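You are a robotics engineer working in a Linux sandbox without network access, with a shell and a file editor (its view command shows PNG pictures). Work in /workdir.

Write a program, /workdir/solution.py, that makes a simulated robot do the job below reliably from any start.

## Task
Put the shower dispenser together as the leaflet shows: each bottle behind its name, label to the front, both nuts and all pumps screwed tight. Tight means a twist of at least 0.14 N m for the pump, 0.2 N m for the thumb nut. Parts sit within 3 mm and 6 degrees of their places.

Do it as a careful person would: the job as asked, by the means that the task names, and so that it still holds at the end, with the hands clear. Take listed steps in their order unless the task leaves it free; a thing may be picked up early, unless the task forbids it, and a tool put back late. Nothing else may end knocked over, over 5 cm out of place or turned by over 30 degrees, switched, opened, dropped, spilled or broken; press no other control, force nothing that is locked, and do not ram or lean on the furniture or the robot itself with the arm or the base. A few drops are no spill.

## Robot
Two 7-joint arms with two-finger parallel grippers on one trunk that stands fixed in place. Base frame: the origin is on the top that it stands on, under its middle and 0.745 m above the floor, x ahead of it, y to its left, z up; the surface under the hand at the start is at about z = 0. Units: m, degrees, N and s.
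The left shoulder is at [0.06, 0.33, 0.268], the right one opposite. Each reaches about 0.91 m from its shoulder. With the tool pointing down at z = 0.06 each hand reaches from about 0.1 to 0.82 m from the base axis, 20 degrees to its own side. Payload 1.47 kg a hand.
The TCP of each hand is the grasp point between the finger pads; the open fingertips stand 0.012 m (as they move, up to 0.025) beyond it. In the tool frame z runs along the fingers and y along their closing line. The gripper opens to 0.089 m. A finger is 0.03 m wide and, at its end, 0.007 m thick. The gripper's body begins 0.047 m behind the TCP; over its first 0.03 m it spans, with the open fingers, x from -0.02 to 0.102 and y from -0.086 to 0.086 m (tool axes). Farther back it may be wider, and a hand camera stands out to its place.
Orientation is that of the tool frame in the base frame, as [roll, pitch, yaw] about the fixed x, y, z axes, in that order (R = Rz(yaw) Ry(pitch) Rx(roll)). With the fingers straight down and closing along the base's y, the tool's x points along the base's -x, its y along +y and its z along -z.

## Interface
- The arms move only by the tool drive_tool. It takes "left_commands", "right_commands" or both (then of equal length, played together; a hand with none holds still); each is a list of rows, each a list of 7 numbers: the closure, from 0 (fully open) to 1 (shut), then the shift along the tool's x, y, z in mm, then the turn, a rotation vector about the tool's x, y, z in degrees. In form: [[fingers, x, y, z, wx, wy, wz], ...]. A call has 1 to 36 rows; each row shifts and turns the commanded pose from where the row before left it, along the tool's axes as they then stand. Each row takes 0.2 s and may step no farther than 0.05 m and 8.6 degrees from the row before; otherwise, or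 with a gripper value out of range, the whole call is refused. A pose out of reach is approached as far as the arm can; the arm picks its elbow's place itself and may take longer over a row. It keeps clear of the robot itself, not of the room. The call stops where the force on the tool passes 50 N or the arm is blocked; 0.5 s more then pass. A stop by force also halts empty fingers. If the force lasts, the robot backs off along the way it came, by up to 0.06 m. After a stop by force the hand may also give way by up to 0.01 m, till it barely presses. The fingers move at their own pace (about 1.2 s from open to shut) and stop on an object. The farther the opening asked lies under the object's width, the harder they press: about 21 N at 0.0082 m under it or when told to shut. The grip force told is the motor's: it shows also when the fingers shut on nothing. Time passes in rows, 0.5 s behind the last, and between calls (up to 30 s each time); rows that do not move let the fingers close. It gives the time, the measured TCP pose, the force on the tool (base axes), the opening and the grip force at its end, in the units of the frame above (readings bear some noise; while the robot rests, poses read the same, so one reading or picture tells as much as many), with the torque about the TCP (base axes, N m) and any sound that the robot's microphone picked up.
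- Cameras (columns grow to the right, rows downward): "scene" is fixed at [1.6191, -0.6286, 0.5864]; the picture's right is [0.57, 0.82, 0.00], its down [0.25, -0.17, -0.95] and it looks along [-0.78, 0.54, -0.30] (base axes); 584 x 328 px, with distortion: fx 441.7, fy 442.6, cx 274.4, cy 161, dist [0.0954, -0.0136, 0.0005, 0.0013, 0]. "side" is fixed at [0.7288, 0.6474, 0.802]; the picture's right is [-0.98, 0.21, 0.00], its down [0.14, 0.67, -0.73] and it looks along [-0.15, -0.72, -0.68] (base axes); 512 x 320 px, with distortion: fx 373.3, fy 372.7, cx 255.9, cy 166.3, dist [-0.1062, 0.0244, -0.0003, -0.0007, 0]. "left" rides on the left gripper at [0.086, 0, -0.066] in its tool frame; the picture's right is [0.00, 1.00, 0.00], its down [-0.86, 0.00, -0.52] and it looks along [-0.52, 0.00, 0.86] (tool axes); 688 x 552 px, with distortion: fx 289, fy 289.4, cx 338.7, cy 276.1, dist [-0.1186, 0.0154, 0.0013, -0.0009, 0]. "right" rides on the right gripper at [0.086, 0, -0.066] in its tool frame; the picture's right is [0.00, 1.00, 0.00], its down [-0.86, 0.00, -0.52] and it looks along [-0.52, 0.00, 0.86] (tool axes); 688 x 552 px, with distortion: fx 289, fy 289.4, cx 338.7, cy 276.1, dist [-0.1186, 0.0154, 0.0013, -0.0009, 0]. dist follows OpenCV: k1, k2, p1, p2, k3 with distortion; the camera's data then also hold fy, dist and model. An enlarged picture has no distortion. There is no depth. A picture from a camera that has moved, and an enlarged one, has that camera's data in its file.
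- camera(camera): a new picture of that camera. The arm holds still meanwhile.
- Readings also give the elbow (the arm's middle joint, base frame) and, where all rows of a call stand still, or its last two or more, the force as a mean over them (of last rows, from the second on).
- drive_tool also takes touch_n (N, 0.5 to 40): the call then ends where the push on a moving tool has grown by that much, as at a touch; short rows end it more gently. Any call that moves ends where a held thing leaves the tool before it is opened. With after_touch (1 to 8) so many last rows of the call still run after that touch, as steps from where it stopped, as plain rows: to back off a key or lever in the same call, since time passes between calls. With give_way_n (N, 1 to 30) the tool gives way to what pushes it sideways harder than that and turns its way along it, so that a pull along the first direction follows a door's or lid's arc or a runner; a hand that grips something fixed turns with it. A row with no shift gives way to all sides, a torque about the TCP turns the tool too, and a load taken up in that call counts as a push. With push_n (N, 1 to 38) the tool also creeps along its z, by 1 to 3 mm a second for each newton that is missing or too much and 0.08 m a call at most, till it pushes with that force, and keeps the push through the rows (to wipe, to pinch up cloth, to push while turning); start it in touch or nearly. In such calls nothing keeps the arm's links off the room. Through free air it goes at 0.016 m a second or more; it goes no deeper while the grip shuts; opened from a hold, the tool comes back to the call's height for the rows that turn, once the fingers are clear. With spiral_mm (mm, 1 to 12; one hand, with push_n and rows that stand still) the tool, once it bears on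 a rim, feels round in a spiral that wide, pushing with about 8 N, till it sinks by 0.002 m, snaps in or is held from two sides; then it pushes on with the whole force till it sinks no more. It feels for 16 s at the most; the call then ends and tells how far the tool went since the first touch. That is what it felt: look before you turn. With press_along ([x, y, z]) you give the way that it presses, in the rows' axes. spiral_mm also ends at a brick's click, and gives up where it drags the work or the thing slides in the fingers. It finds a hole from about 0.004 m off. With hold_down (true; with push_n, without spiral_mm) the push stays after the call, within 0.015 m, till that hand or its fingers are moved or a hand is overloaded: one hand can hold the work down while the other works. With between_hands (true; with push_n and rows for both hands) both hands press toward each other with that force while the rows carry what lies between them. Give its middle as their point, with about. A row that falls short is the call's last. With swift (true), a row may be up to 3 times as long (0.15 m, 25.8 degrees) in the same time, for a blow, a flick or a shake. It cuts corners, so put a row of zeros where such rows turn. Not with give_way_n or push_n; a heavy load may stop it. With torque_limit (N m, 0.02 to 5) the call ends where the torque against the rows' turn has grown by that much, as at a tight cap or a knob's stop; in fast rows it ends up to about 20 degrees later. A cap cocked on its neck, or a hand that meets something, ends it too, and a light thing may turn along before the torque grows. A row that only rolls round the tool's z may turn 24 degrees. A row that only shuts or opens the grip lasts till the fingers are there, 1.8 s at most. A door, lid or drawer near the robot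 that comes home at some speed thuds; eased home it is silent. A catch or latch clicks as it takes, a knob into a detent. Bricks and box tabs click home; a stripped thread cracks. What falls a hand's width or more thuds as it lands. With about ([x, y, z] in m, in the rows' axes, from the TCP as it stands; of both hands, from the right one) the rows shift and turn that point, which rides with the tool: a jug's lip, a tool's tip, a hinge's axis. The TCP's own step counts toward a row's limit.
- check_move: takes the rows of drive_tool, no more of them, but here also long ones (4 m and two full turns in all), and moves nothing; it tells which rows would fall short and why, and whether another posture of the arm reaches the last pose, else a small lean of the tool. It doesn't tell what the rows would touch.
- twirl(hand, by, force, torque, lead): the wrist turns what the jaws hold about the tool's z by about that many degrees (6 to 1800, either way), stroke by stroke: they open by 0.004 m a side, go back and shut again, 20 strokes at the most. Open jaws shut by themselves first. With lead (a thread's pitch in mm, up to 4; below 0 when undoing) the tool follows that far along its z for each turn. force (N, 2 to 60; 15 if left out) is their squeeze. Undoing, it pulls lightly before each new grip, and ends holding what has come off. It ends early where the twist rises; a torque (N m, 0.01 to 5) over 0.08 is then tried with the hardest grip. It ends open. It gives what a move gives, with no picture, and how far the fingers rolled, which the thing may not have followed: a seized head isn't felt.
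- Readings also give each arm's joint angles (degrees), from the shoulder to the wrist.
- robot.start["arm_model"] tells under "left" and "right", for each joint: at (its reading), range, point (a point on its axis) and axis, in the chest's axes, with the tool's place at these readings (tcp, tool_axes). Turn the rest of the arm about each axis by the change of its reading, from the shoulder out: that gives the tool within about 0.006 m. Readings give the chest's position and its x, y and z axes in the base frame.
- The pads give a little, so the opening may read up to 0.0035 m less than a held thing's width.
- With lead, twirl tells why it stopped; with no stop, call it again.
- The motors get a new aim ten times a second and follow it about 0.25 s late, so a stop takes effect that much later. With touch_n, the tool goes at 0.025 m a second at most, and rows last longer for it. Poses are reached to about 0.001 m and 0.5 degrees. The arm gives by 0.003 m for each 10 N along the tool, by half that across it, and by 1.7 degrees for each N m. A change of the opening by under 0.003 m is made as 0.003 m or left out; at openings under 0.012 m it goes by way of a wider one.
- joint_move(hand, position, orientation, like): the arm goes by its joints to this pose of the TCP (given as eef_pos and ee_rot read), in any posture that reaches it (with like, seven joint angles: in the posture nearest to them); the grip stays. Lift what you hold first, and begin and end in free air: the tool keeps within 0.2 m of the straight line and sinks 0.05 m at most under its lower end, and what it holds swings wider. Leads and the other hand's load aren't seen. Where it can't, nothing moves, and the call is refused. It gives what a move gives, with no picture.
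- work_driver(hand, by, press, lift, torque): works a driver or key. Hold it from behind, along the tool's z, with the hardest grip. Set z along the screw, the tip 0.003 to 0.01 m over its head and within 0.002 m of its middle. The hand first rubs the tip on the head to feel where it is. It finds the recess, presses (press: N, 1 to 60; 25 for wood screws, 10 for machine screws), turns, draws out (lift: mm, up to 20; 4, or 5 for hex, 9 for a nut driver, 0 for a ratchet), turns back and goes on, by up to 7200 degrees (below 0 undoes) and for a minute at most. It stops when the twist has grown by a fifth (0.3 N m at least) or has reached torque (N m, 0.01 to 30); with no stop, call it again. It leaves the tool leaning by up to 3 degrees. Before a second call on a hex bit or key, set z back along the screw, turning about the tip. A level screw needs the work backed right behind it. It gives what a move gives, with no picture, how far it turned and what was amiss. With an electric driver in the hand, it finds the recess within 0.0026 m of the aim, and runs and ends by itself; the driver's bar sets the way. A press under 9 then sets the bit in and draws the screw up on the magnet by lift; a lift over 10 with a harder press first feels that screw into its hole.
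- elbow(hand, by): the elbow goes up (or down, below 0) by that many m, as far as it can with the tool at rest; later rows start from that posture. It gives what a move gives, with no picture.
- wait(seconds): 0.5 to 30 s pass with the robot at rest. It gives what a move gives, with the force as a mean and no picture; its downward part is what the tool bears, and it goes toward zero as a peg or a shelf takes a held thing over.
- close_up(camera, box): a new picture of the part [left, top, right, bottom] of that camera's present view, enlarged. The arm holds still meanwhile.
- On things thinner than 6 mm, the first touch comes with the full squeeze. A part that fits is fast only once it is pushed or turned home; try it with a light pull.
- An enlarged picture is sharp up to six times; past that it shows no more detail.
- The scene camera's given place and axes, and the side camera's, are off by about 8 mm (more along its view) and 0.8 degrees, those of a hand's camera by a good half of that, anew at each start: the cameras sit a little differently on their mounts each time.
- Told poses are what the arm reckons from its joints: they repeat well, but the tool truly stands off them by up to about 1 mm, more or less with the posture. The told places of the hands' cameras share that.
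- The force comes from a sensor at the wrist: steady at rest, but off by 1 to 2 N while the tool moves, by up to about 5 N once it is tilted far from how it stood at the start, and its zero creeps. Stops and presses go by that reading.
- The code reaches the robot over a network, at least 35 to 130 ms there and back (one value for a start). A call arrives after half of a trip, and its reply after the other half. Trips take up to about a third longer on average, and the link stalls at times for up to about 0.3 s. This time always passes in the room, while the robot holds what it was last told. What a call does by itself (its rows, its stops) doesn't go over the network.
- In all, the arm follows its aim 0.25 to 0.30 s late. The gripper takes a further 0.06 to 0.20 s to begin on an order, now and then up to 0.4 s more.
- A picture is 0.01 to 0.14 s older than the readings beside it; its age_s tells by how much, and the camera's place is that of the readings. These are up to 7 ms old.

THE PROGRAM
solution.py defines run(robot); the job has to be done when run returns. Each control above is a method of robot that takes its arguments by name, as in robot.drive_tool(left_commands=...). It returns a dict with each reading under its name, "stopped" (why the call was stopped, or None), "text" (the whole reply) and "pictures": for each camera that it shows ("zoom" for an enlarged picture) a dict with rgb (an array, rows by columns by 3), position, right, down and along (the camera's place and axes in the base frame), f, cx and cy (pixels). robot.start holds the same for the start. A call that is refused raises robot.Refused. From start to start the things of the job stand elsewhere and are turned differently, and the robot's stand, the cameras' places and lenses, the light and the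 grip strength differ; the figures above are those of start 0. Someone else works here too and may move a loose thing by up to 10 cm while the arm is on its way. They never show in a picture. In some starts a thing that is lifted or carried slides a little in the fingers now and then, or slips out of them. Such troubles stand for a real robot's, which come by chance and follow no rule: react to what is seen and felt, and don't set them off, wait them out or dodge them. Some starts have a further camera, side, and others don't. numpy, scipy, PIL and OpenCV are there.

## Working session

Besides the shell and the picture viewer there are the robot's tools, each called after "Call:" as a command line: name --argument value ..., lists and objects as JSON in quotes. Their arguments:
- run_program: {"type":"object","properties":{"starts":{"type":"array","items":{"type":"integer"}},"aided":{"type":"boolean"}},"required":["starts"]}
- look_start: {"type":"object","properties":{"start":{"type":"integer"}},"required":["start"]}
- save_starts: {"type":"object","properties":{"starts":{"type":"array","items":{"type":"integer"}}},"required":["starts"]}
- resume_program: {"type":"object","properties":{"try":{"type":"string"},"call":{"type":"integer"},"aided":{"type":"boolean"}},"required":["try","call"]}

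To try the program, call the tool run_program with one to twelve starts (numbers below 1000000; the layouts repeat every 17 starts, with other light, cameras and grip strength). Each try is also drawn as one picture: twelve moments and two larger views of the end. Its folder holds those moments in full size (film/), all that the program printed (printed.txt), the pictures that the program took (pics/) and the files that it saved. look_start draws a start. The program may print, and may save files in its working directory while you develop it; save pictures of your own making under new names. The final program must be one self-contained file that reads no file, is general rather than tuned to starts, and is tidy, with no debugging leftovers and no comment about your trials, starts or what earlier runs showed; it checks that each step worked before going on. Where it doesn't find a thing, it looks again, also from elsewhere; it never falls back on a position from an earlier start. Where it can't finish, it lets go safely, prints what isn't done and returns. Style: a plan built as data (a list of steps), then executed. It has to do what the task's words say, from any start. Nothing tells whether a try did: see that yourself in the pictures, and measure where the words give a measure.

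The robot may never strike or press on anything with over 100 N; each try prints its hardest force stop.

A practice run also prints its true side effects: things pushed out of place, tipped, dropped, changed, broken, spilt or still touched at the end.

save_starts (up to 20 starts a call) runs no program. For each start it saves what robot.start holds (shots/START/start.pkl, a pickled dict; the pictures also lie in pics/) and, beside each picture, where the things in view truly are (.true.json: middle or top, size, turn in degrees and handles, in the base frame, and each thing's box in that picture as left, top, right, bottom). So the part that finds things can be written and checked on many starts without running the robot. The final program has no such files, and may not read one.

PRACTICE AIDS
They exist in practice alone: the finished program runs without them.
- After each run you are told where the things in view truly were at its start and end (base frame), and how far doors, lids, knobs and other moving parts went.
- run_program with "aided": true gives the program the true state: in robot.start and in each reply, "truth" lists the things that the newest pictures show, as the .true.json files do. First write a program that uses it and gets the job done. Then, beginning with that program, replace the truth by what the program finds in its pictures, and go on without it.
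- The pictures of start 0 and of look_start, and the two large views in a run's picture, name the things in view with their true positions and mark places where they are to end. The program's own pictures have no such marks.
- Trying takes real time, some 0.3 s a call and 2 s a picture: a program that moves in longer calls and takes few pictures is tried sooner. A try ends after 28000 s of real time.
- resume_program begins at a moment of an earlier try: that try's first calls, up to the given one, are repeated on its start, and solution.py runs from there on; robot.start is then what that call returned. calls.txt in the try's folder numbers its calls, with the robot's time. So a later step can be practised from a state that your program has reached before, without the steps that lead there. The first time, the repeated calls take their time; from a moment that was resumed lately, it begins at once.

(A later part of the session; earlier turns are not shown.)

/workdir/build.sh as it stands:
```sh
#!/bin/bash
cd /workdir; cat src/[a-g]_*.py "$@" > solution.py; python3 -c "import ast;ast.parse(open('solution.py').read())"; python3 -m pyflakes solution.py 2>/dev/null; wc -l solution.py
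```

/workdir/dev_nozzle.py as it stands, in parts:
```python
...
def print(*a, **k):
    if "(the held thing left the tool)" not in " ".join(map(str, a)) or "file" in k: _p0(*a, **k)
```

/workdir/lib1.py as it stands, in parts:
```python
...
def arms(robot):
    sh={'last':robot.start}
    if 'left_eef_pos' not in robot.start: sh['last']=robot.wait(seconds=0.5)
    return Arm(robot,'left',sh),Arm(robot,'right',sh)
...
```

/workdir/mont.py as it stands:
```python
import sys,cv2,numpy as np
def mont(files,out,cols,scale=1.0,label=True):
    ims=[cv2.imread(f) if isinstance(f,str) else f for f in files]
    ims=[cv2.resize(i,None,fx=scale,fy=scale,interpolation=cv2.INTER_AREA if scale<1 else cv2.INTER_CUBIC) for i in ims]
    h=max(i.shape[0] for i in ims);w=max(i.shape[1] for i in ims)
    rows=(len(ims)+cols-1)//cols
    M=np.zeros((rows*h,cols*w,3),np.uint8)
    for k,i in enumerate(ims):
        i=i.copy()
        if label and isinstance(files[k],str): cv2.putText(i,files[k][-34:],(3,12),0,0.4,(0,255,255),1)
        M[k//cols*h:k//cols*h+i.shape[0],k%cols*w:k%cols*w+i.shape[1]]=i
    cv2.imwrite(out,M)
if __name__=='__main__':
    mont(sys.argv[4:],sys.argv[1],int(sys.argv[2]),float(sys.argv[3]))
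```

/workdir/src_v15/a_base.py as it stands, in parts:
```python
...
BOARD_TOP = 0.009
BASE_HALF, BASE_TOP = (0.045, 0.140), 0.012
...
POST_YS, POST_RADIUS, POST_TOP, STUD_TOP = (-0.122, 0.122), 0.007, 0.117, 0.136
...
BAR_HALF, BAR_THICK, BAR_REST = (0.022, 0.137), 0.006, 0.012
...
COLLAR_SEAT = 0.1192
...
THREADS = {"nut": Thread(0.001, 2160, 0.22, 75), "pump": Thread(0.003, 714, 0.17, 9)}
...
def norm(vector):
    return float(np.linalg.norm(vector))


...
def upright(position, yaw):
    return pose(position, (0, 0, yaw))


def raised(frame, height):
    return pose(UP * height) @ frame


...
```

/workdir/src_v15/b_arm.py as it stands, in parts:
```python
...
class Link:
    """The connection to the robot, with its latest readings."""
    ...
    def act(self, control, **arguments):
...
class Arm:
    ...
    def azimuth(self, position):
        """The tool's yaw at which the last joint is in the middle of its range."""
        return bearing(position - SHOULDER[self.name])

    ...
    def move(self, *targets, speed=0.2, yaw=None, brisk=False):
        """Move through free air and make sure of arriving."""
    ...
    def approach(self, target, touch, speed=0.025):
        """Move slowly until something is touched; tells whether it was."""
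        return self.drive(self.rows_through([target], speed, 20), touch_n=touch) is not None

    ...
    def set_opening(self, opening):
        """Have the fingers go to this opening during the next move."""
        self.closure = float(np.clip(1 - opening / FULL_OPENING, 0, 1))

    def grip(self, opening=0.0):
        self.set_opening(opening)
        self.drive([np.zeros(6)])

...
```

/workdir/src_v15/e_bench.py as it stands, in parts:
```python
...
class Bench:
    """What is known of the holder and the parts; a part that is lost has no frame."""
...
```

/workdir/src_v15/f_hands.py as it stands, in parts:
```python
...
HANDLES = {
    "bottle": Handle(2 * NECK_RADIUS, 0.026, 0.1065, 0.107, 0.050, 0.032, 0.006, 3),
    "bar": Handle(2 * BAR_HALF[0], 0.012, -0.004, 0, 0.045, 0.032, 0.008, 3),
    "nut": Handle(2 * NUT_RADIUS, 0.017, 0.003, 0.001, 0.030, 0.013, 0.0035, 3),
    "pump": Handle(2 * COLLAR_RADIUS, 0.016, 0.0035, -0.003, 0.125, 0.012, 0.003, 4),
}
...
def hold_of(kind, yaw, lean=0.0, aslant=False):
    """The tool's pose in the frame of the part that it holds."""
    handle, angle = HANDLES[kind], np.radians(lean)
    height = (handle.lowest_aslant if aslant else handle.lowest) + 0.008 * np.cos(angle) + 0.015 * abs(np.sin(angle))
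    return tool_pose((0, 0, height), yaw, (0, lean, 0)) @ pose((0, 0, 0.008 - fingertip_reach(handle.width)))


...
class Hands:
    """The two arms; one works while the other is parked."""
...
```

View /workdir/v/n175.png

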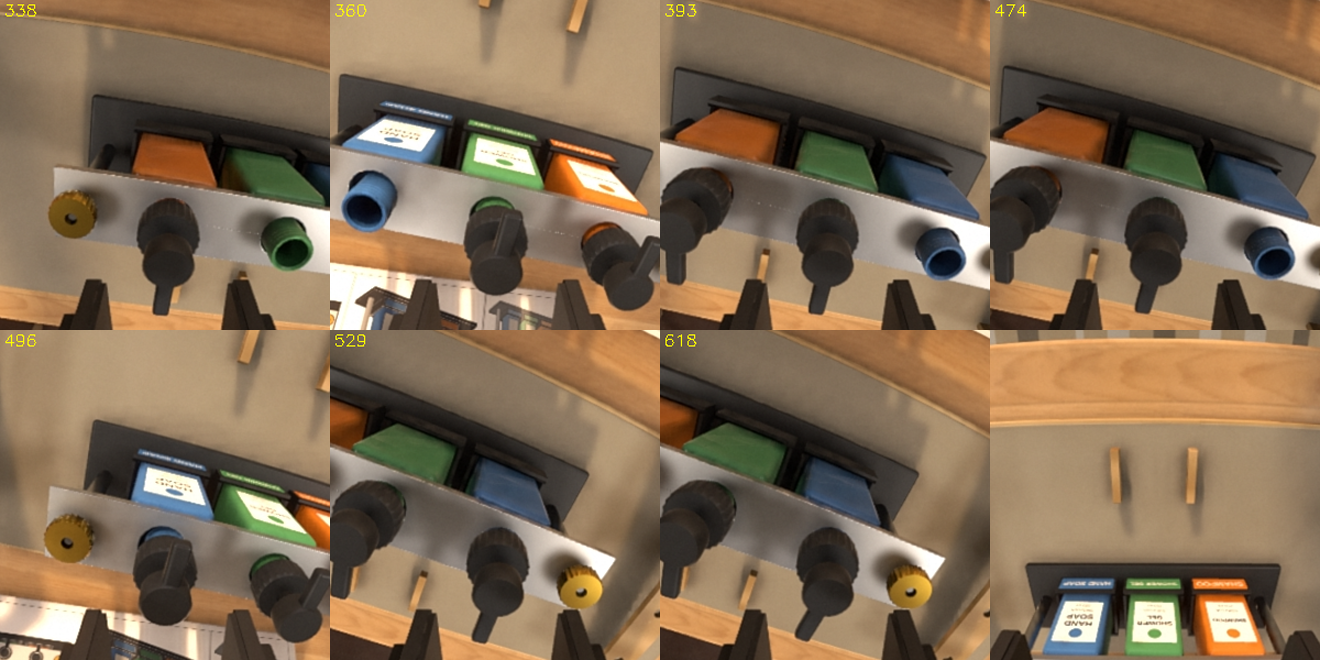

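Call:
run_program --starts '[176,177,178,179,180,181,182,183,184]'

```text
start 176: the program ran to its end; ended at 865 s after 426 calls; force stops 0; side effects: none; picture: runs/067_start176/film.png
truly, at the start (base frame, m): shampoo bottle middle [0.263, -0.175, 0.075], turned 51.0 degrees; shower gel bottle middle [0.221, -0.064, 0.075], turned 56.0 degrees; hand soap bottle middle [0.286, -0.28, 0.075], turned 49.0 degrees; locking bar middle [0.513, -0.06, 0.024], turned 45.0 degrees; pump middle [0.695, 0.15, 0.091], turned 135.0 degrees; pump middle [0.642, 0.203, 0.091], turned 135.0 degrees; pump middle [0.588, 0.256, 0.091], turned 135.0 degrees; thumb nut middle [0.644, 0.093, 0.017], turned 11.0 degrees; thumb nut middle [0.587, 0.134, 0.017], turned 45.0 degrees; shower dispenser leaflet middle [0.269, 0.297, 0.133], turned 67.0 degrees; dispenser holder middle [0.414, 0.039, 0.077], turned 45.0 degrees; beige work board middle [0.445, 0.007, 0.061], turned 45.0 degrees
truly, at the end (base frame, m): shampoo bottle middle [0.364, -0.01, 0.087], turned 43.0 degrees; shower gel bottle middle [0.413, 0.039, 0.087], turned 43.0 degrees; hand soap bottle middle [0.463, 0.089, 0.087], turned 43.0 degrees; locking bar middle [0.413, 0.04, 0.129], turned 45.0 degrees; pump middle [0.468, 0.084, 0.11], turned 46.0 degrees; pump middle [0.419, 0.034, 0.11], turned 47.0 degrees; pump middle [0.369, -0.016, 0.11], turned 43.0 degrees; thumb nut middle [0.5, 0.125, 0.14], turned 71.0 degrees; thumb nut middle [0.327, -0.047, 0.14], turned 76.0 degrees; shower dispenser leaflet middle [0.269, 0.297, 0.133], turned 67.0 degrees
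The dispenser is put together.

start 177: the program ran to its end; ended at 839 s after 415 calls; force stops 0; side effects: none; picture: runs/067_start177/film.png
truly, at the start (base frame, m): shampoo bottle middle [0.56, -0.238, 0.075], turned 96.0 degrees; shower gel bottle middle [0.47, -0.18, 0.075], turned 82.0 degrees; hand soap bottle middle [0.635, -0.255, 0.075], turned 107.0 degrees; locking bar middle [0.655, 0.02, 0.024], turned 90.0 degrees; pump middle [0.635, 0.297, 0.091], turned -180.0 degrees; pump middle [0.56, 0.297, 0.091], turned -180.0 degrees; pump middle [0.485, 0.297, 0.091], turned -180.0 degrees; thumb nut middle [0.65, 0.21, 0.017], turned 90.0 degrees; thumb nut middle [0.57, 0.21, 0.017], turned 90.0 degrees; shower dispenser leaflet middle [0.204, 0.009, 0.133], turned 92.0 degrees; dispenser holder middle [0.515, 0.02, 0.077], turned 90.0 degrees; beige work board middle [0.56, 0.02, 0.061], turned 90.0 degrees
truly, at the end (base frame, m): shampoo bottle middle [0.515, -0.05, 0.087], turned 88.0 degrees; shower gel bottle middle [0.515, 0.02, 0.087], turned 88.0 degrees; hand soap bottle middle [0.515, 0.09, 0.087], turned 88.0 degrees; locking bar middle [0.516, 0.02, 0.129], turned 90.0 degrees; pump middle [0.523, 0.09, 0.11], turned 93.0 degrees; pump middle [0.523, 0.02, 0.11], turned 92.0 degrees; pump middle [0.523, -0.05, 0.11], turned 91.0 degrees; thumb nut middle [0.515, -0.102, 0.14], turned 77.0 degrees; thumb nut middle [0.515, 0.142, 0.14], turned 106.0 degrees
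The dispenser is put together.

start 178: the program ran to its end; ended at 882 s after 422 calls; force stops 0; side effects: none; picture: runs/067_start178/film.png
truly, at the start (base frame, m): shampoo bottle middle [0.56, -0.288, 0.075], turned 96.0 degrees; shower gel bottle middle [0.47, -0.23, 0.075], turned 82.0 degrees; hand soap bottle middle [0.655, -0.363, 0.075], turned -168.0 degrees; locking bar middle [0.655, -0.03, 0.024], turned 90.0 degrees; pump middle [0.635, 0.247, 0.091], turned -180.0 degrees; pump middle [0.56, 0.247, 0.091], turned -180.0 degrees; pump middle [0.485, 0.247, 0.091], turned -180.0 degrees; thumb nut middle [0.65, 0.16, 0.017], turned 90.0 degrees; thumb nut middle [0.57, 0.16, 0.017], turned 90.0 degrees; shower dispenser leaflet middle [0.218, 0.013, 0.133], turned 94.0 degrees; dispenser holder middle [0.515, -0.03, 0.077], turned 90.0 degrees; beige work board middle [0.56, -0.03, 0.061], turned 90.0 degrees
truly, at the end (base frame, m): shampoo bottle middle [0.515, -0.1, 0.087], turned 88.0 degrees; shower gel bottle middle [0.515, -0.03, 0.087], turned 88.0 degrees; hand soap bottle middle [0.515, 0.04, 0.087], turned 88.0 degrees; locking bar middle [0.514, -0.03, 0.129], turned 90.0 degrees; pump middle [0.522, 0.04, 0.11], turned 91.0 degrees; pump middle [0.522, -0.029, 0.11], turned 92.0 degrees; pump middle [0.522, -0.1, 0.11], turned 91.0 degrees; thumb nut middle [0.515, -0.152, 0.14], turned -16.0 degrees; thumb nut middle [0.515, 0.092, 0.14], turned 142.0 degrees; shower dispenser leaflet middle [0.218, 0.013, 0.133], turned 94.0 degrees
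The dispenser is put together.

start 179: the program ran to its end; ended at 969 s after 473 calls; force stops 0; side effects: none; picture: runs/067_start179/film.png
truly, at the start (base frame, m): shampoo bottle middle [0.51, -0.238, 0.075], turned 96.0 degrees; shower gel bottle middle [0.42, -0.18, 0.075], turned 82.0 degrees; hand soap bottle middle [0.6, -0.296, 0.075], turned 94.0 degrees; locking bar middle [0.605, 0.02, 0.024], turned 90.0 degrees; pump middle [0.585, 0.297, 0.091], turned -180.0 degrees; pump middle [0.51, 0.297, 0.091], turned -180.0 degrees; pump middle [0.435, 0.297, 0.091], turned -180.0 degrees; thumb nut middle [0.6, 0.21, 0.017], turned 90.0 degrees; thumb nut middle [0.52, 0.21, 0.017], turned 90.0 degrees; shower dispenser leaflet middle [0.197, 0.035, 0.133], turned 94.0 degrees; dispenser holder middle [0.465, 0.02, 0.077], turned 90.0 degrees; beige work board middle [0.51, 0.02, 0.061], turned 90.0 degrees
truly, at the end (base frame, m): shampoo bottle middle [0.466, -0.05, 0.087], turned 88.0 degrees; shower gel bottle middle [0.466, 0.02, 0.087], turned 88.0 degrees; hand soap bottle middle [0.466, 0.09, 0.087], turned 88.0 degrees; locking bar middle [0.465, 0.019, 0.129], turned 90.0 degrees; pump middle [0.473, 0.09, 0.11], turned 91.0 degrees; pump middle [0.473, 0.02, 0.11], turned 92.0 degrees; pump middle [0.473, -0.05, 0.11], turned 93.0 degrees; thumb nut middle [0.466, -0.102, 0.14], turned 66.0 degrees; thumb nut middle [0.466, 0.142, 0.14], turned 87.0 degrees; shower dispenser leaflet middle [0.204, 0.039, 0.133], turned 92.0 degrees
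lay the locking bar over the necks: the left hand did not arrive (stopped in row 5 (left hand): the held thing left the tool; the commanded pose is now the measured one)
set pump 1 on its thread: the pump 1 is not where it was seen
The dispenser is put together.

start 180: the program ran to its end; ended at 929 s after 422 calls; force stops 0; side effects: none; picture: runs/067_start180/film.png
truly, at the start (base frame, m): shampoo bottle middle [0.517, -0.303, 0.075], turned -30.0 degrees; shower gel bottle middle [0.42, -0.23, 0.075], turned 82.0 degrees; hand soap bottle middle [0.614, -0.325, 0.075], turned -132.0 degrees; locking bar middle [0.605, -0.03, 0.024], turned 90.0 degrees; pump middle [0.585, 0.247, 0.091], turned -180.0 degrees; pump middle [0.51, 0.247, 0.091], turned -180.0 degrees; pump middle [0.435, 0.247, 0.091], turned -180.0 degrees; thumb nut middle [0.597, 0.179, 0.017], turned 99.0 degrees; thumb nut middle [0.538, 0.163, 0.017], turned 162.0 degrees; shower dispenser leaflet middle [0.193, 0.028, 0.133], turned 82.0 degrees; dispenser holder middle [0.465, -0.03, 0.077], turned 90.0 degrees; beige work board middle [0.51, -0.03, 0.061], turned 90.0 degrees
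truly, at the end (base frame, m): shampoo bottle middle [0.464, -0.1, 0.087], turned 88.0 degrees; shower gel bottle middle [0.464, -0.03, 0.087], turned 88.0 degrees; hand soap bottle middle [0.464, 0.04, 0.087], turned 88.0 degrees; locking bar middle [0.464, -0.03, 0.129], turned 89.0 degrees; pump middle [0.472, 0.04, 0.11], turned 92.0 degrees; pump middle [0.472, -0.03, 0.11], turned 93.0 degrees; pump middle [0.472, -0.1, 0.11], turned 93.0 degrees; thumb nut middle [0.465, 0.092, 0.14], turned 98.0 degrees; thumb nut middle [0.464, -0.152, 0.14], turned -84.0 degrees; shower dispenser leaflet middle [0.193, 0.028, 0.133], turned 82.0 degrees
The dispenser is put together.

start 181: the program ran to its end; ended at 847 s after 413 calls; force stops 0; side effects: none; picture: runs/067_start181/film.png
truly, at the start (base frame, m): shampoo bottle middle [0.542, -0.249, 0.075], turned 98.0 degrees; shower gel bottle middle [0.47, -0.18, 0.075], turned 82.0 degrees; hand soap bottle middle [0.666, -0.307, 0.075], turned 111.0 degrees; locking bar middle [0.655, 0.02, 0.024], turned 90.0 degrees; pump middle [0.635, 0.297, 0.091], turned -180.0 degrees; pump middle [0.56, 0.297, 0.091], turned -180.0 degrees; pump middle [0.485, 0.297, 0.091], turned -180.0 degrees; thumb nut middle [0.65, 0.21, 0.017], turned 90.0 degrees; thumb nut middle [0.57, 0.21, 0.017], turned 90.0 degrees; shower dispenser leaflet middle [0.259, 0.072, 0.133], turned 99.0 degrees; dispenser holder middle [0.515, 0.02, 0.077], turned 90.0 degrees; beige work board middle [0.56, 0.02, 0.061], turned 90.0 degrees
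truly, at the end (base frame, m): shampoo bottle middle [0.515, -0.05, 0.087], turned 88.0 degrees; shower gel bottle middle [0.515, 0.02, 0.087], turned 88.0 degrees; hand soap bottle middle [0.515, 0.09, 0.087], turned 88.0 degrees; locking bar middle [0.515, 0.021, 0.129], turned 90.0 degrees; pump middle [0.523, 0.09, 0.11], turned 91.0 degrees; pump middle [0.523, 0.02, 0.11], turned 92.0 degrees; pump middle [0.523, -0.05, 0.11], turned 92.0 degrees; thumb nut middle [0.515, -0.102, 0.14], turned 75.0 degrees; thumb nut middle [0.515, 0.142, 0.14], turned 144.0 degrees; shower dispenser leaflet middle [0.259, 0.072, 0.133], turned 99.0 degrees
The dispenser is put together.

start 182: the program ran to its end; ended at 860 s after 430 calls; force stops 0; side effects: none; picture: runs/067_start182/film.png
truly, at the start (base frame, m): shampoo bottle middle [0.281, -0.181, 0.075], turned 78.0 degrees; shower gel bottle middle [0.243, -0.052, 0.075], turned 43.0 degrees; hand soap bottle middle [0.286, -0.28, 0.075], turned 49.0 degrees; locking bar middle [0.513, -0.06, 0.024], turned 45.0 degrees; pump middle [0.695, 0.15, 0.091], turned 135.0 degrees; pump middle [0.642, 0.203, 0.091], turned 135.0 degrees; pump middle [0.588, 0.256, 0.091], turned 135.0 degrees; thumb nut middle [0.643, 0.078, 0.017], turned 45.0 degrees; thumb nut middle [0.587, 0.134, 0.017], turned 45.0 degrees; shower dispenser leaflet middle [0.305, 0.327, 0.133], turned 42.0 degrees; dispenser holder middle [0.414, 0.039, 0.077], turned 45.0 degrees; beige work board middle [0.445, 0.007, 0.061], turned 45.0 degrees
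truly, at the end (base frame, m): shampoo bottle middle [0.365, -0.01, 0.087], turned 43.0 degrees; shower gel bottle middle [0.414, 0.039, 0.087], turned 43.0 degrees; hand soap bottle middle [0.464, 0.088, 0.087], turned 43.0 degrees; locking bar middle [0.414, 0.04, 0.129], turned 45.0 degrees; pump middle [0.469, 0.083, 0.11], turned 46.0 degrees; pump middle [0.42, 0.034, 0.11], turned 48.0 degrees; pump middle [0.369, -0.016, 0.11], turned 42.0 degrees; thumb nut middle [0.328, -0.047, 0.14], turned 66.0 degrees; thumb nut middle [0.501, 0.125, 0.14], turned 114.0 degrees; shower dispenser leaflet middle [0.305, 0.327, 0.133], turned 42.0 degrees
The dispenser is put together.

start 183: the program ran to its end; ended at 980 s after 461 calls; force stops 0; side effects: none; picture: runs/067_start183/film.png
truly, at the start (base frame, m): shampoo bottle middle [0.56, -0.288, 0.075], turned 96.0 degrees; shower gel bottle middle [0.47, -0.23, 0.075], turned 82.0 degrees; hand soap bottle middle [0.645, -0.315, 0.075], turned -92.0 degrees; locking bar middle [0.655, -0.03, 0.024], turned 90.0 degrees; pump middle [0.635, 0.247, 0.091], turned -180.0 degrees; pump middle [0.56, 0.247, 0.091], turned -180.0 degrees; pump middle [0.485, 0.247, 0.091], turned -180.0 degrees; thumb nut middle [0.658, 0.16, 0.017], turned 86.0 degrees; thumb nut middle [0.57, 0.16, 0.017], turned 90.0 degrees; shower dispenser leaflet middle [0.238, 0.081, 0.133], turned 83.0 degrees; dispenser holder middle [0.515, -0.03, 0.077], turned 90.0 degrees; beige work board middle [0.56, -0.03, 0.061], turned 90.0 degrees
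truly, at the end (base frame, m): shampoo bottle middle [0.515, -0.099, 0.087], turned 88.0 degrees; shower gel bottle middle [0.515, -0.029, 0.087], turned 88.0 degrees; hand soap bottle middle [0.515, 0.041, 0.087], turned 88.0 degrees; locking bar middle [0.516, -0.03, 0.129], turned 90.0 degrees; pump middle [0.523, 0.041, 0.11], turned 90.0 degrees; pump middle [0.523, -0.029, 0.11], turned 91.0 degrees; pump middle [0.523, -0.099, 0.11], turned 91.0 degrees; thumb nut middle [0.515, -0.151, 0.14], turned -23.0 degrees; thumb nut middle [0.516, 0.093, 0.14], turned 78.0 degrees; shower dispenser leaflet middle [0.238, 0.081, 0.133], turned 83.0 degrees
set thumb nut 2 on its thread: the fingers did not close on the thumb nut 2
The dispenser is put together.

start 184: the program ran to its end; ended at 905 s after 458 calls; force stops 0; side effects: none; picture: runs/067_start184/film.png
truly, at the start (base frame, m): shampoo bottle middle [0.56, -0.288, 0.075], turned 96.0 degrees; shower gel bottle middle [0.47, -0.23, 0.075], turned 82.0 degrees; hand soap bottle middle [0.65, -0.346, 0.075], turned 94.0 degrees; locking bar middle [0.655, -0.03, 0.024], turned 90.0 degrees; pump middle [0.635, 0.247, 0.091], turned -180.0 degrees; pump middle [0.56, 0.247, 0.091], turned -180.0 degrees; pump middle [0.485, 0.247, 0.091], turned -180.0 degrees; thumb nut middle [0.65, 0.16, 0.017], turned 90.0 degrees; thumb nut middle [0.569, 0.142, 0.017], turned 69.0 degrees; shower dispenser leaflet middle [0.226, 0.042, 0.133], turned 95.0 degrees; dispenser holder middle [0.515, -0.03, 0.077], turned 90.0 degrees; beige work board middle [0.56, -0.03, 0.061], turned 90.0 degrees
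truly, at the end (base frame, m): shampoo bottle middle [0.515, -0.1, 0.087], turned 88.0 degrees; shower gel bottle middle [0.515, -0.03, 0.087], turned 88.0 degrees; hand soap bottle middle [0.516, 0.04, 0.087], turned 88.0 degrees; locking bar middle [0.516, -0.03, 0.129], turned 90.0 degrees; pump middle [0.523, 0.04, 0.11], turned 92.0 degrees; pump middle [0.523, -0.03, 0.11], turned 89.0 degrees; pump middle [0.523, -0.1, 0.11], turned 91.0 degrees; thumb nut middle [0.516, 0.092, 0.14], turned 97.0 degrees; thumb nut middle [0.515, -0.152, 0.14], turned 75.0 degrees; shower dispenser leaflet middle [0.226, 0.042, 0.133], turned 95.0 degrees
set thumb nut 1 on its thread: the thumb nut 1 is not where it was seen
The dispenser is put together.
```

```bash
cd /workdir; cat dev_nuttest.py; python3 - <<'EOF'
import cv2,glob
from mont import mont
ims=[]
for d in sorted(glob.glob('runs/06[67]_*')):
    f=sorted(glob.glob(d+'/pics/*.png'))[-1]
    i=cv2.imread(f)[230:430,190:490].copy(); cv2.putText(i,d[-3:],(3,14),0,0.5,(0,255,255),1); ims.append(i)
mont(ims,'v/ends15.png',5,1.0)
EOF
```

```text
def _nut_test(job, name):
    part = job.bench.parts[name]; arm = job.hands.nearest(part.frame[:3, 3])
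    def yaw():
        r = job.link.act("camera", camera=arm.name)
        t = [x for x in r["truth"] if "nut" in x["name"] and norm(np.array(x["centre"]) - heart(part)) < 0.02]
        return t[0]["yaw"] if t else None
    out = [yaw()]
    for torque in (0.2, 0.25, 0.3, 0.4, 0.5):
        tool = upright(part.frame[:3, 3], 0) @ hold_of("nut", arm.azimuth(part.frame[:3, 3]) + 60)
        arm.grip(0.037); arm.move(raised(tool, 0.04)); arm.approach(tool, touch=5)
        r = arm.run("twirl", hand=arm.name, by=40, force=60, torque=torque, lead=1)
        _note(r["text"].split("\n")[-3:])
        arm.grip(0.037); arm.move(raised(arm.aim, 0.05))
        out.append((torque, yaw()))
    print("NUT", name, out)
PLAN = [s for s in PLAN if "pump" not in s[0] and s[1] is not Job.inspect]
PLAN[-1:-1] = [("test " + n, _nut_test, n) for n in NUTS]
```

View /workdir/v/ends15.png

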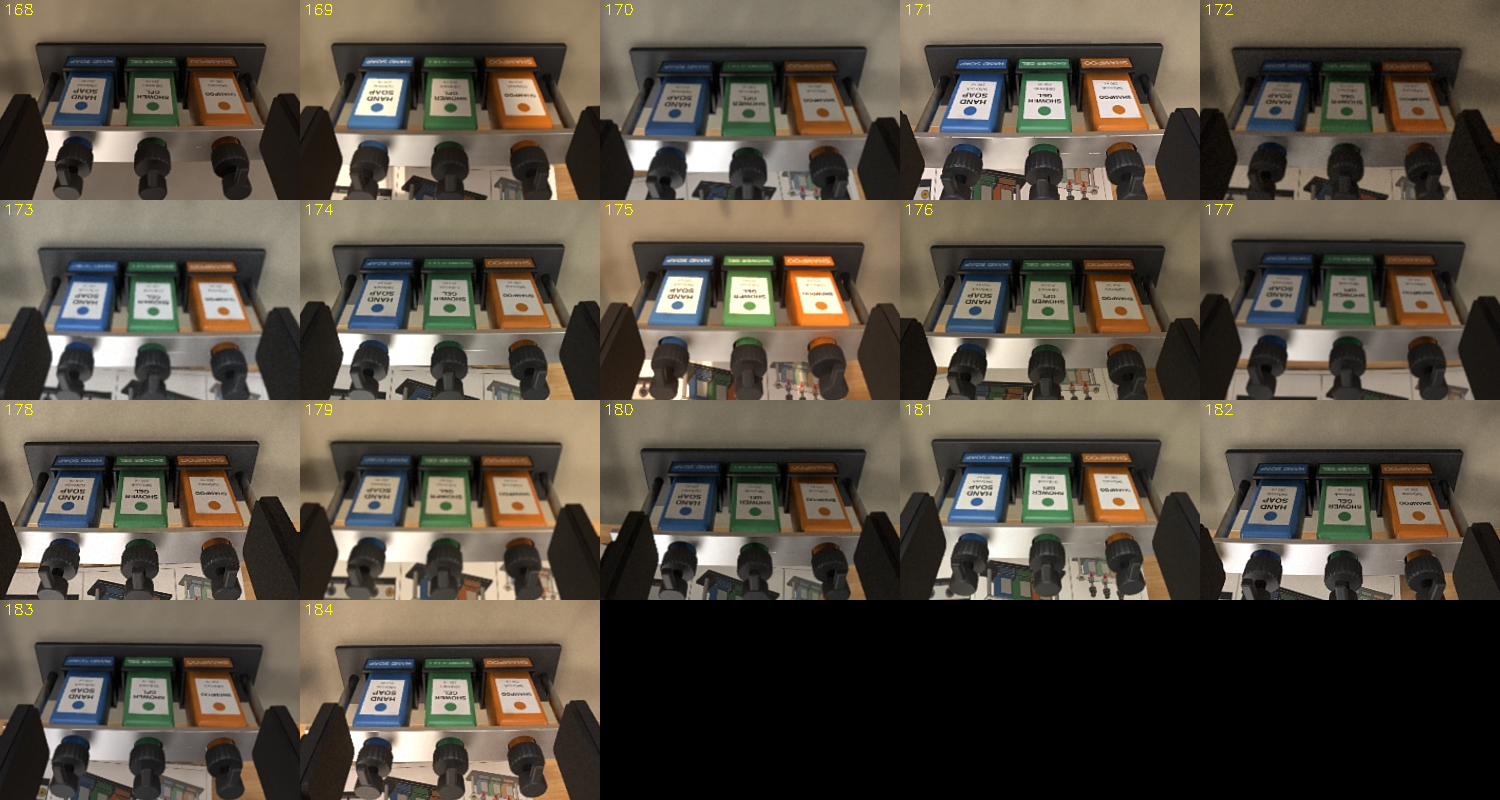

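View /workdir/runs/067_start179/film.png

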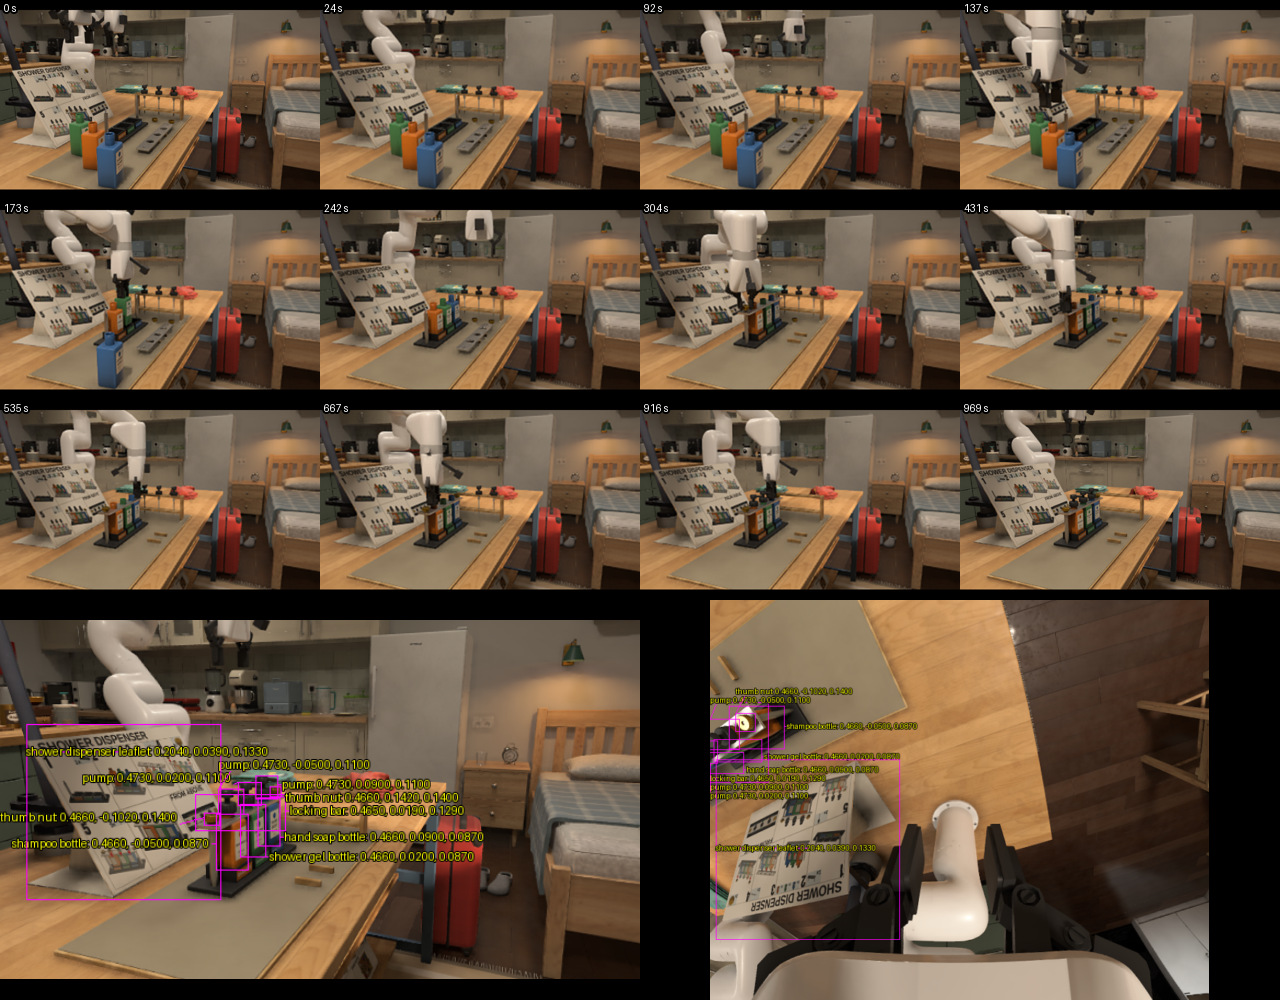

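```bash
cd /workdir && cat > dev_tight.py <<'EOF'


def run(robot):
    link = Link(robot); bench = Bench(); hands = Hands(link, bench); arm = hands.arms[1]
    truth = link.act("camera", camera="scene")["truth"]
    for t in [x for x in truth if x["name"] in ("thumb nut", "pump")]:
        kind = "pump" if t["name"] == "pump" else "nut"; c = np.array(t["centre"])
        if kind == "pump":
            front = t["yaw"] - 90; origin = np.r_[(c - 0.0072 * upright((0, 0, 0), front)[:3, 0])[:2], BOARD_TOP + BASE_TOP + COLLAR_SEAT]; yaw = front + 10
        else:
            origin = np.r_[c[:2], BOARD_TOP + POST_TOP + BAR_THICK]; yaw = arm.azimuth(origin) + 30
        def true_yaw():
            return min((x for x in link.act("camera", camera=arm.name)["truth"] if x["name"] == t["name"]), key=lambda x: norm(np.array(x["centre"]) - c))["yaw"]
        tool, width = upright(origin, 0) @ hold_of(kind, yaw), HANDLES[kind].width
        arm.set_opening(width + 0.012); arm.move(raised(arm.aim, max(0, 0.26 - arm.aim[2, 3])), raised(tool, 0.11), raised(tool, 0.055))
        out = [true_yaw()]
        for torque in ((0.14, 0.2, 0.3, 0.4) if kind == "pump" else (0.2, 0.25, 0.35, 0.5)):
            arm.move(raised(tool, 0.045)); arm.approach(tool, touch=5)
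            r = arm.run("twirl", hand=arm.name, by=25, force=60, torque=torque, lead=THREADS[kind].pitch * 1000)
            ex = [x for x in r["text"].split("\n") if not x.startswith(("t:", "left", "right", "chest"))]
            arm.grip(width + 0.012); arm.move(raised(arm.aim, 0.055))
            out.append((torque, true_yaw()))
            if len(out) == 2: first = ex
        print(kind, out, " | ".join(first)[:160])
EOF
./build.sh dev_tight.py; tail -1 runs/067_start180/calls.txt; tail -1 runs/067_start183/calls.txt; tail -1 runs/067_start179/calls.txt
```

```text
2158 solution.py
422 928.8 s joint_move
461 979.9 s joint_move
473 968.6 s joint_move
```

Call:
resume_program --try "067_start180" --call 422 --aided true

```text
start 180: the program ran to its end; ended at 1323 s after 131 calls; force stops 0; side effects: none; picture: runs/068_start180/film.png
truly, at the start (base frame, m): shampoo bottle middle [0.517, -0.303, 0.075], turned -30.0 degrees; shower gel bottle middle [0.42, -0.23, 0.075], turned 82.0 degrees; hand soap bottle middle [0.614, -0.325, 0.075], turned -132.0 degrees; locking bar middle [0.605, -0.03, 0.024], turned 90.0 degrees; pump middle [0.585, 0.247, 0.091], turned -180.0 degrees; pump middle [0.51, 0.247, 0.091], turned -180.0 degrees; pump middle [0.435, 0.247, 0.091], turned -180.0 degrees; thumb nut middle [0.597, 0.179, 0.017], turned 99.0 degrees; thumb nut middle [0.538, 0.163, 0.017], turned 162.0 degrees; shower dispenser leaflet middle [0.193, 0.028, 0.133], turned 82.0 degrees; dispenser holder middle [0.465, -0.03, 0.077], turned 90.0 degrees; beige work board middle [0.51, -0.03, 0.061], turned 90.0 degrees
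truly, at the end (base frame, m): shampoo bottle middle [0.464, -0.1, 0.087], turned 90.0 degrees; shower gel bottle middle [0.464, -0.03, 0.087], turned 92.0 degrees; hand soap bottle middle [0.464, 0.04, 0.087], turned 88.0 degrees; locking bar middle [0.464, -0.03, 0.129], turned 89.0 degrees; pump middle [0.472, 0.04, 0.11], turned 87.0 degrees; pump middle [0.472, -0.03, 0.11], turned 91.0 degrees; pump middle [0.471, -0.1, 0.11], turned 90.0 degrees; thumb nut middle [0.465, 0.092, 0.14], turned 98.0 degrees; thumb nut middle [0.464, -0.152, 0.14], turned -84.0 degrees; dispenser holder middle [0.464, -0.03, 0.077], turned 90.0 degrees; beige work board middle [0.51, -0.03, 0.061], turned 90.0 degrees; shower dispenser leaflet middle [0.193, 0.028, 0.133], turned 82.0 degrees
pump [92.0, (0.14, 96.0), (0.2, 90.0), (0.3, 90.0), (0.4, 87.0)] fingers rolled: 1.0 | strokes: 2 | stopped: the twist at the wrist rose to the torque asked for
pump [93.0, (0.14, 93.0), (0.2, 91.0), (0.3, 91.0), (0.4, 91.0)] fingers rolled: 1.0 | strokes: 2 | stopped: the twist at the wrist rose to the torque asked for
pump [93.0, (0.14, 91.0), (0.2, 91.0), (0.3, 91.0), (0.4, 90.0)] fingers rolled: 1.0 | strokes: 2 | stopped: the twist at the wrist rose to the torque asked for
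nut [99.0, (0.2, 98.0), (0.25, 98.0), (0.35, 98.0), (0.5, 98.0)] fingers rolled: 25.0 | strokes: 2
nut [-84.0, (0.2, -84.0), (0.25, -84.0), (0.35, -84.0), (0.5, -84.0)] fingers rolled: 1.0 | strokes: 2 | stopped: the twist at the wrist rose to the torque asked for
```

```bash
cd /workdir && ./build.sh && md5sum solution.py final_v15.py
```

```text
2134 solution.py
8f5526985b48ee7c1cfe28f585e5b8ce  solution.py
8f5526985b48ee7c1cfe28f585e5b8ce  final_v15.py
```

```bash
cd /workdir; grep -n -i "truth\|open(\|dev only\|start [0-9]\|time\.sleep" solution.py; md5sum solution.py
```

```text
8f5526985b48ee7c1cfe28f585e5b8ce  solution.py
```

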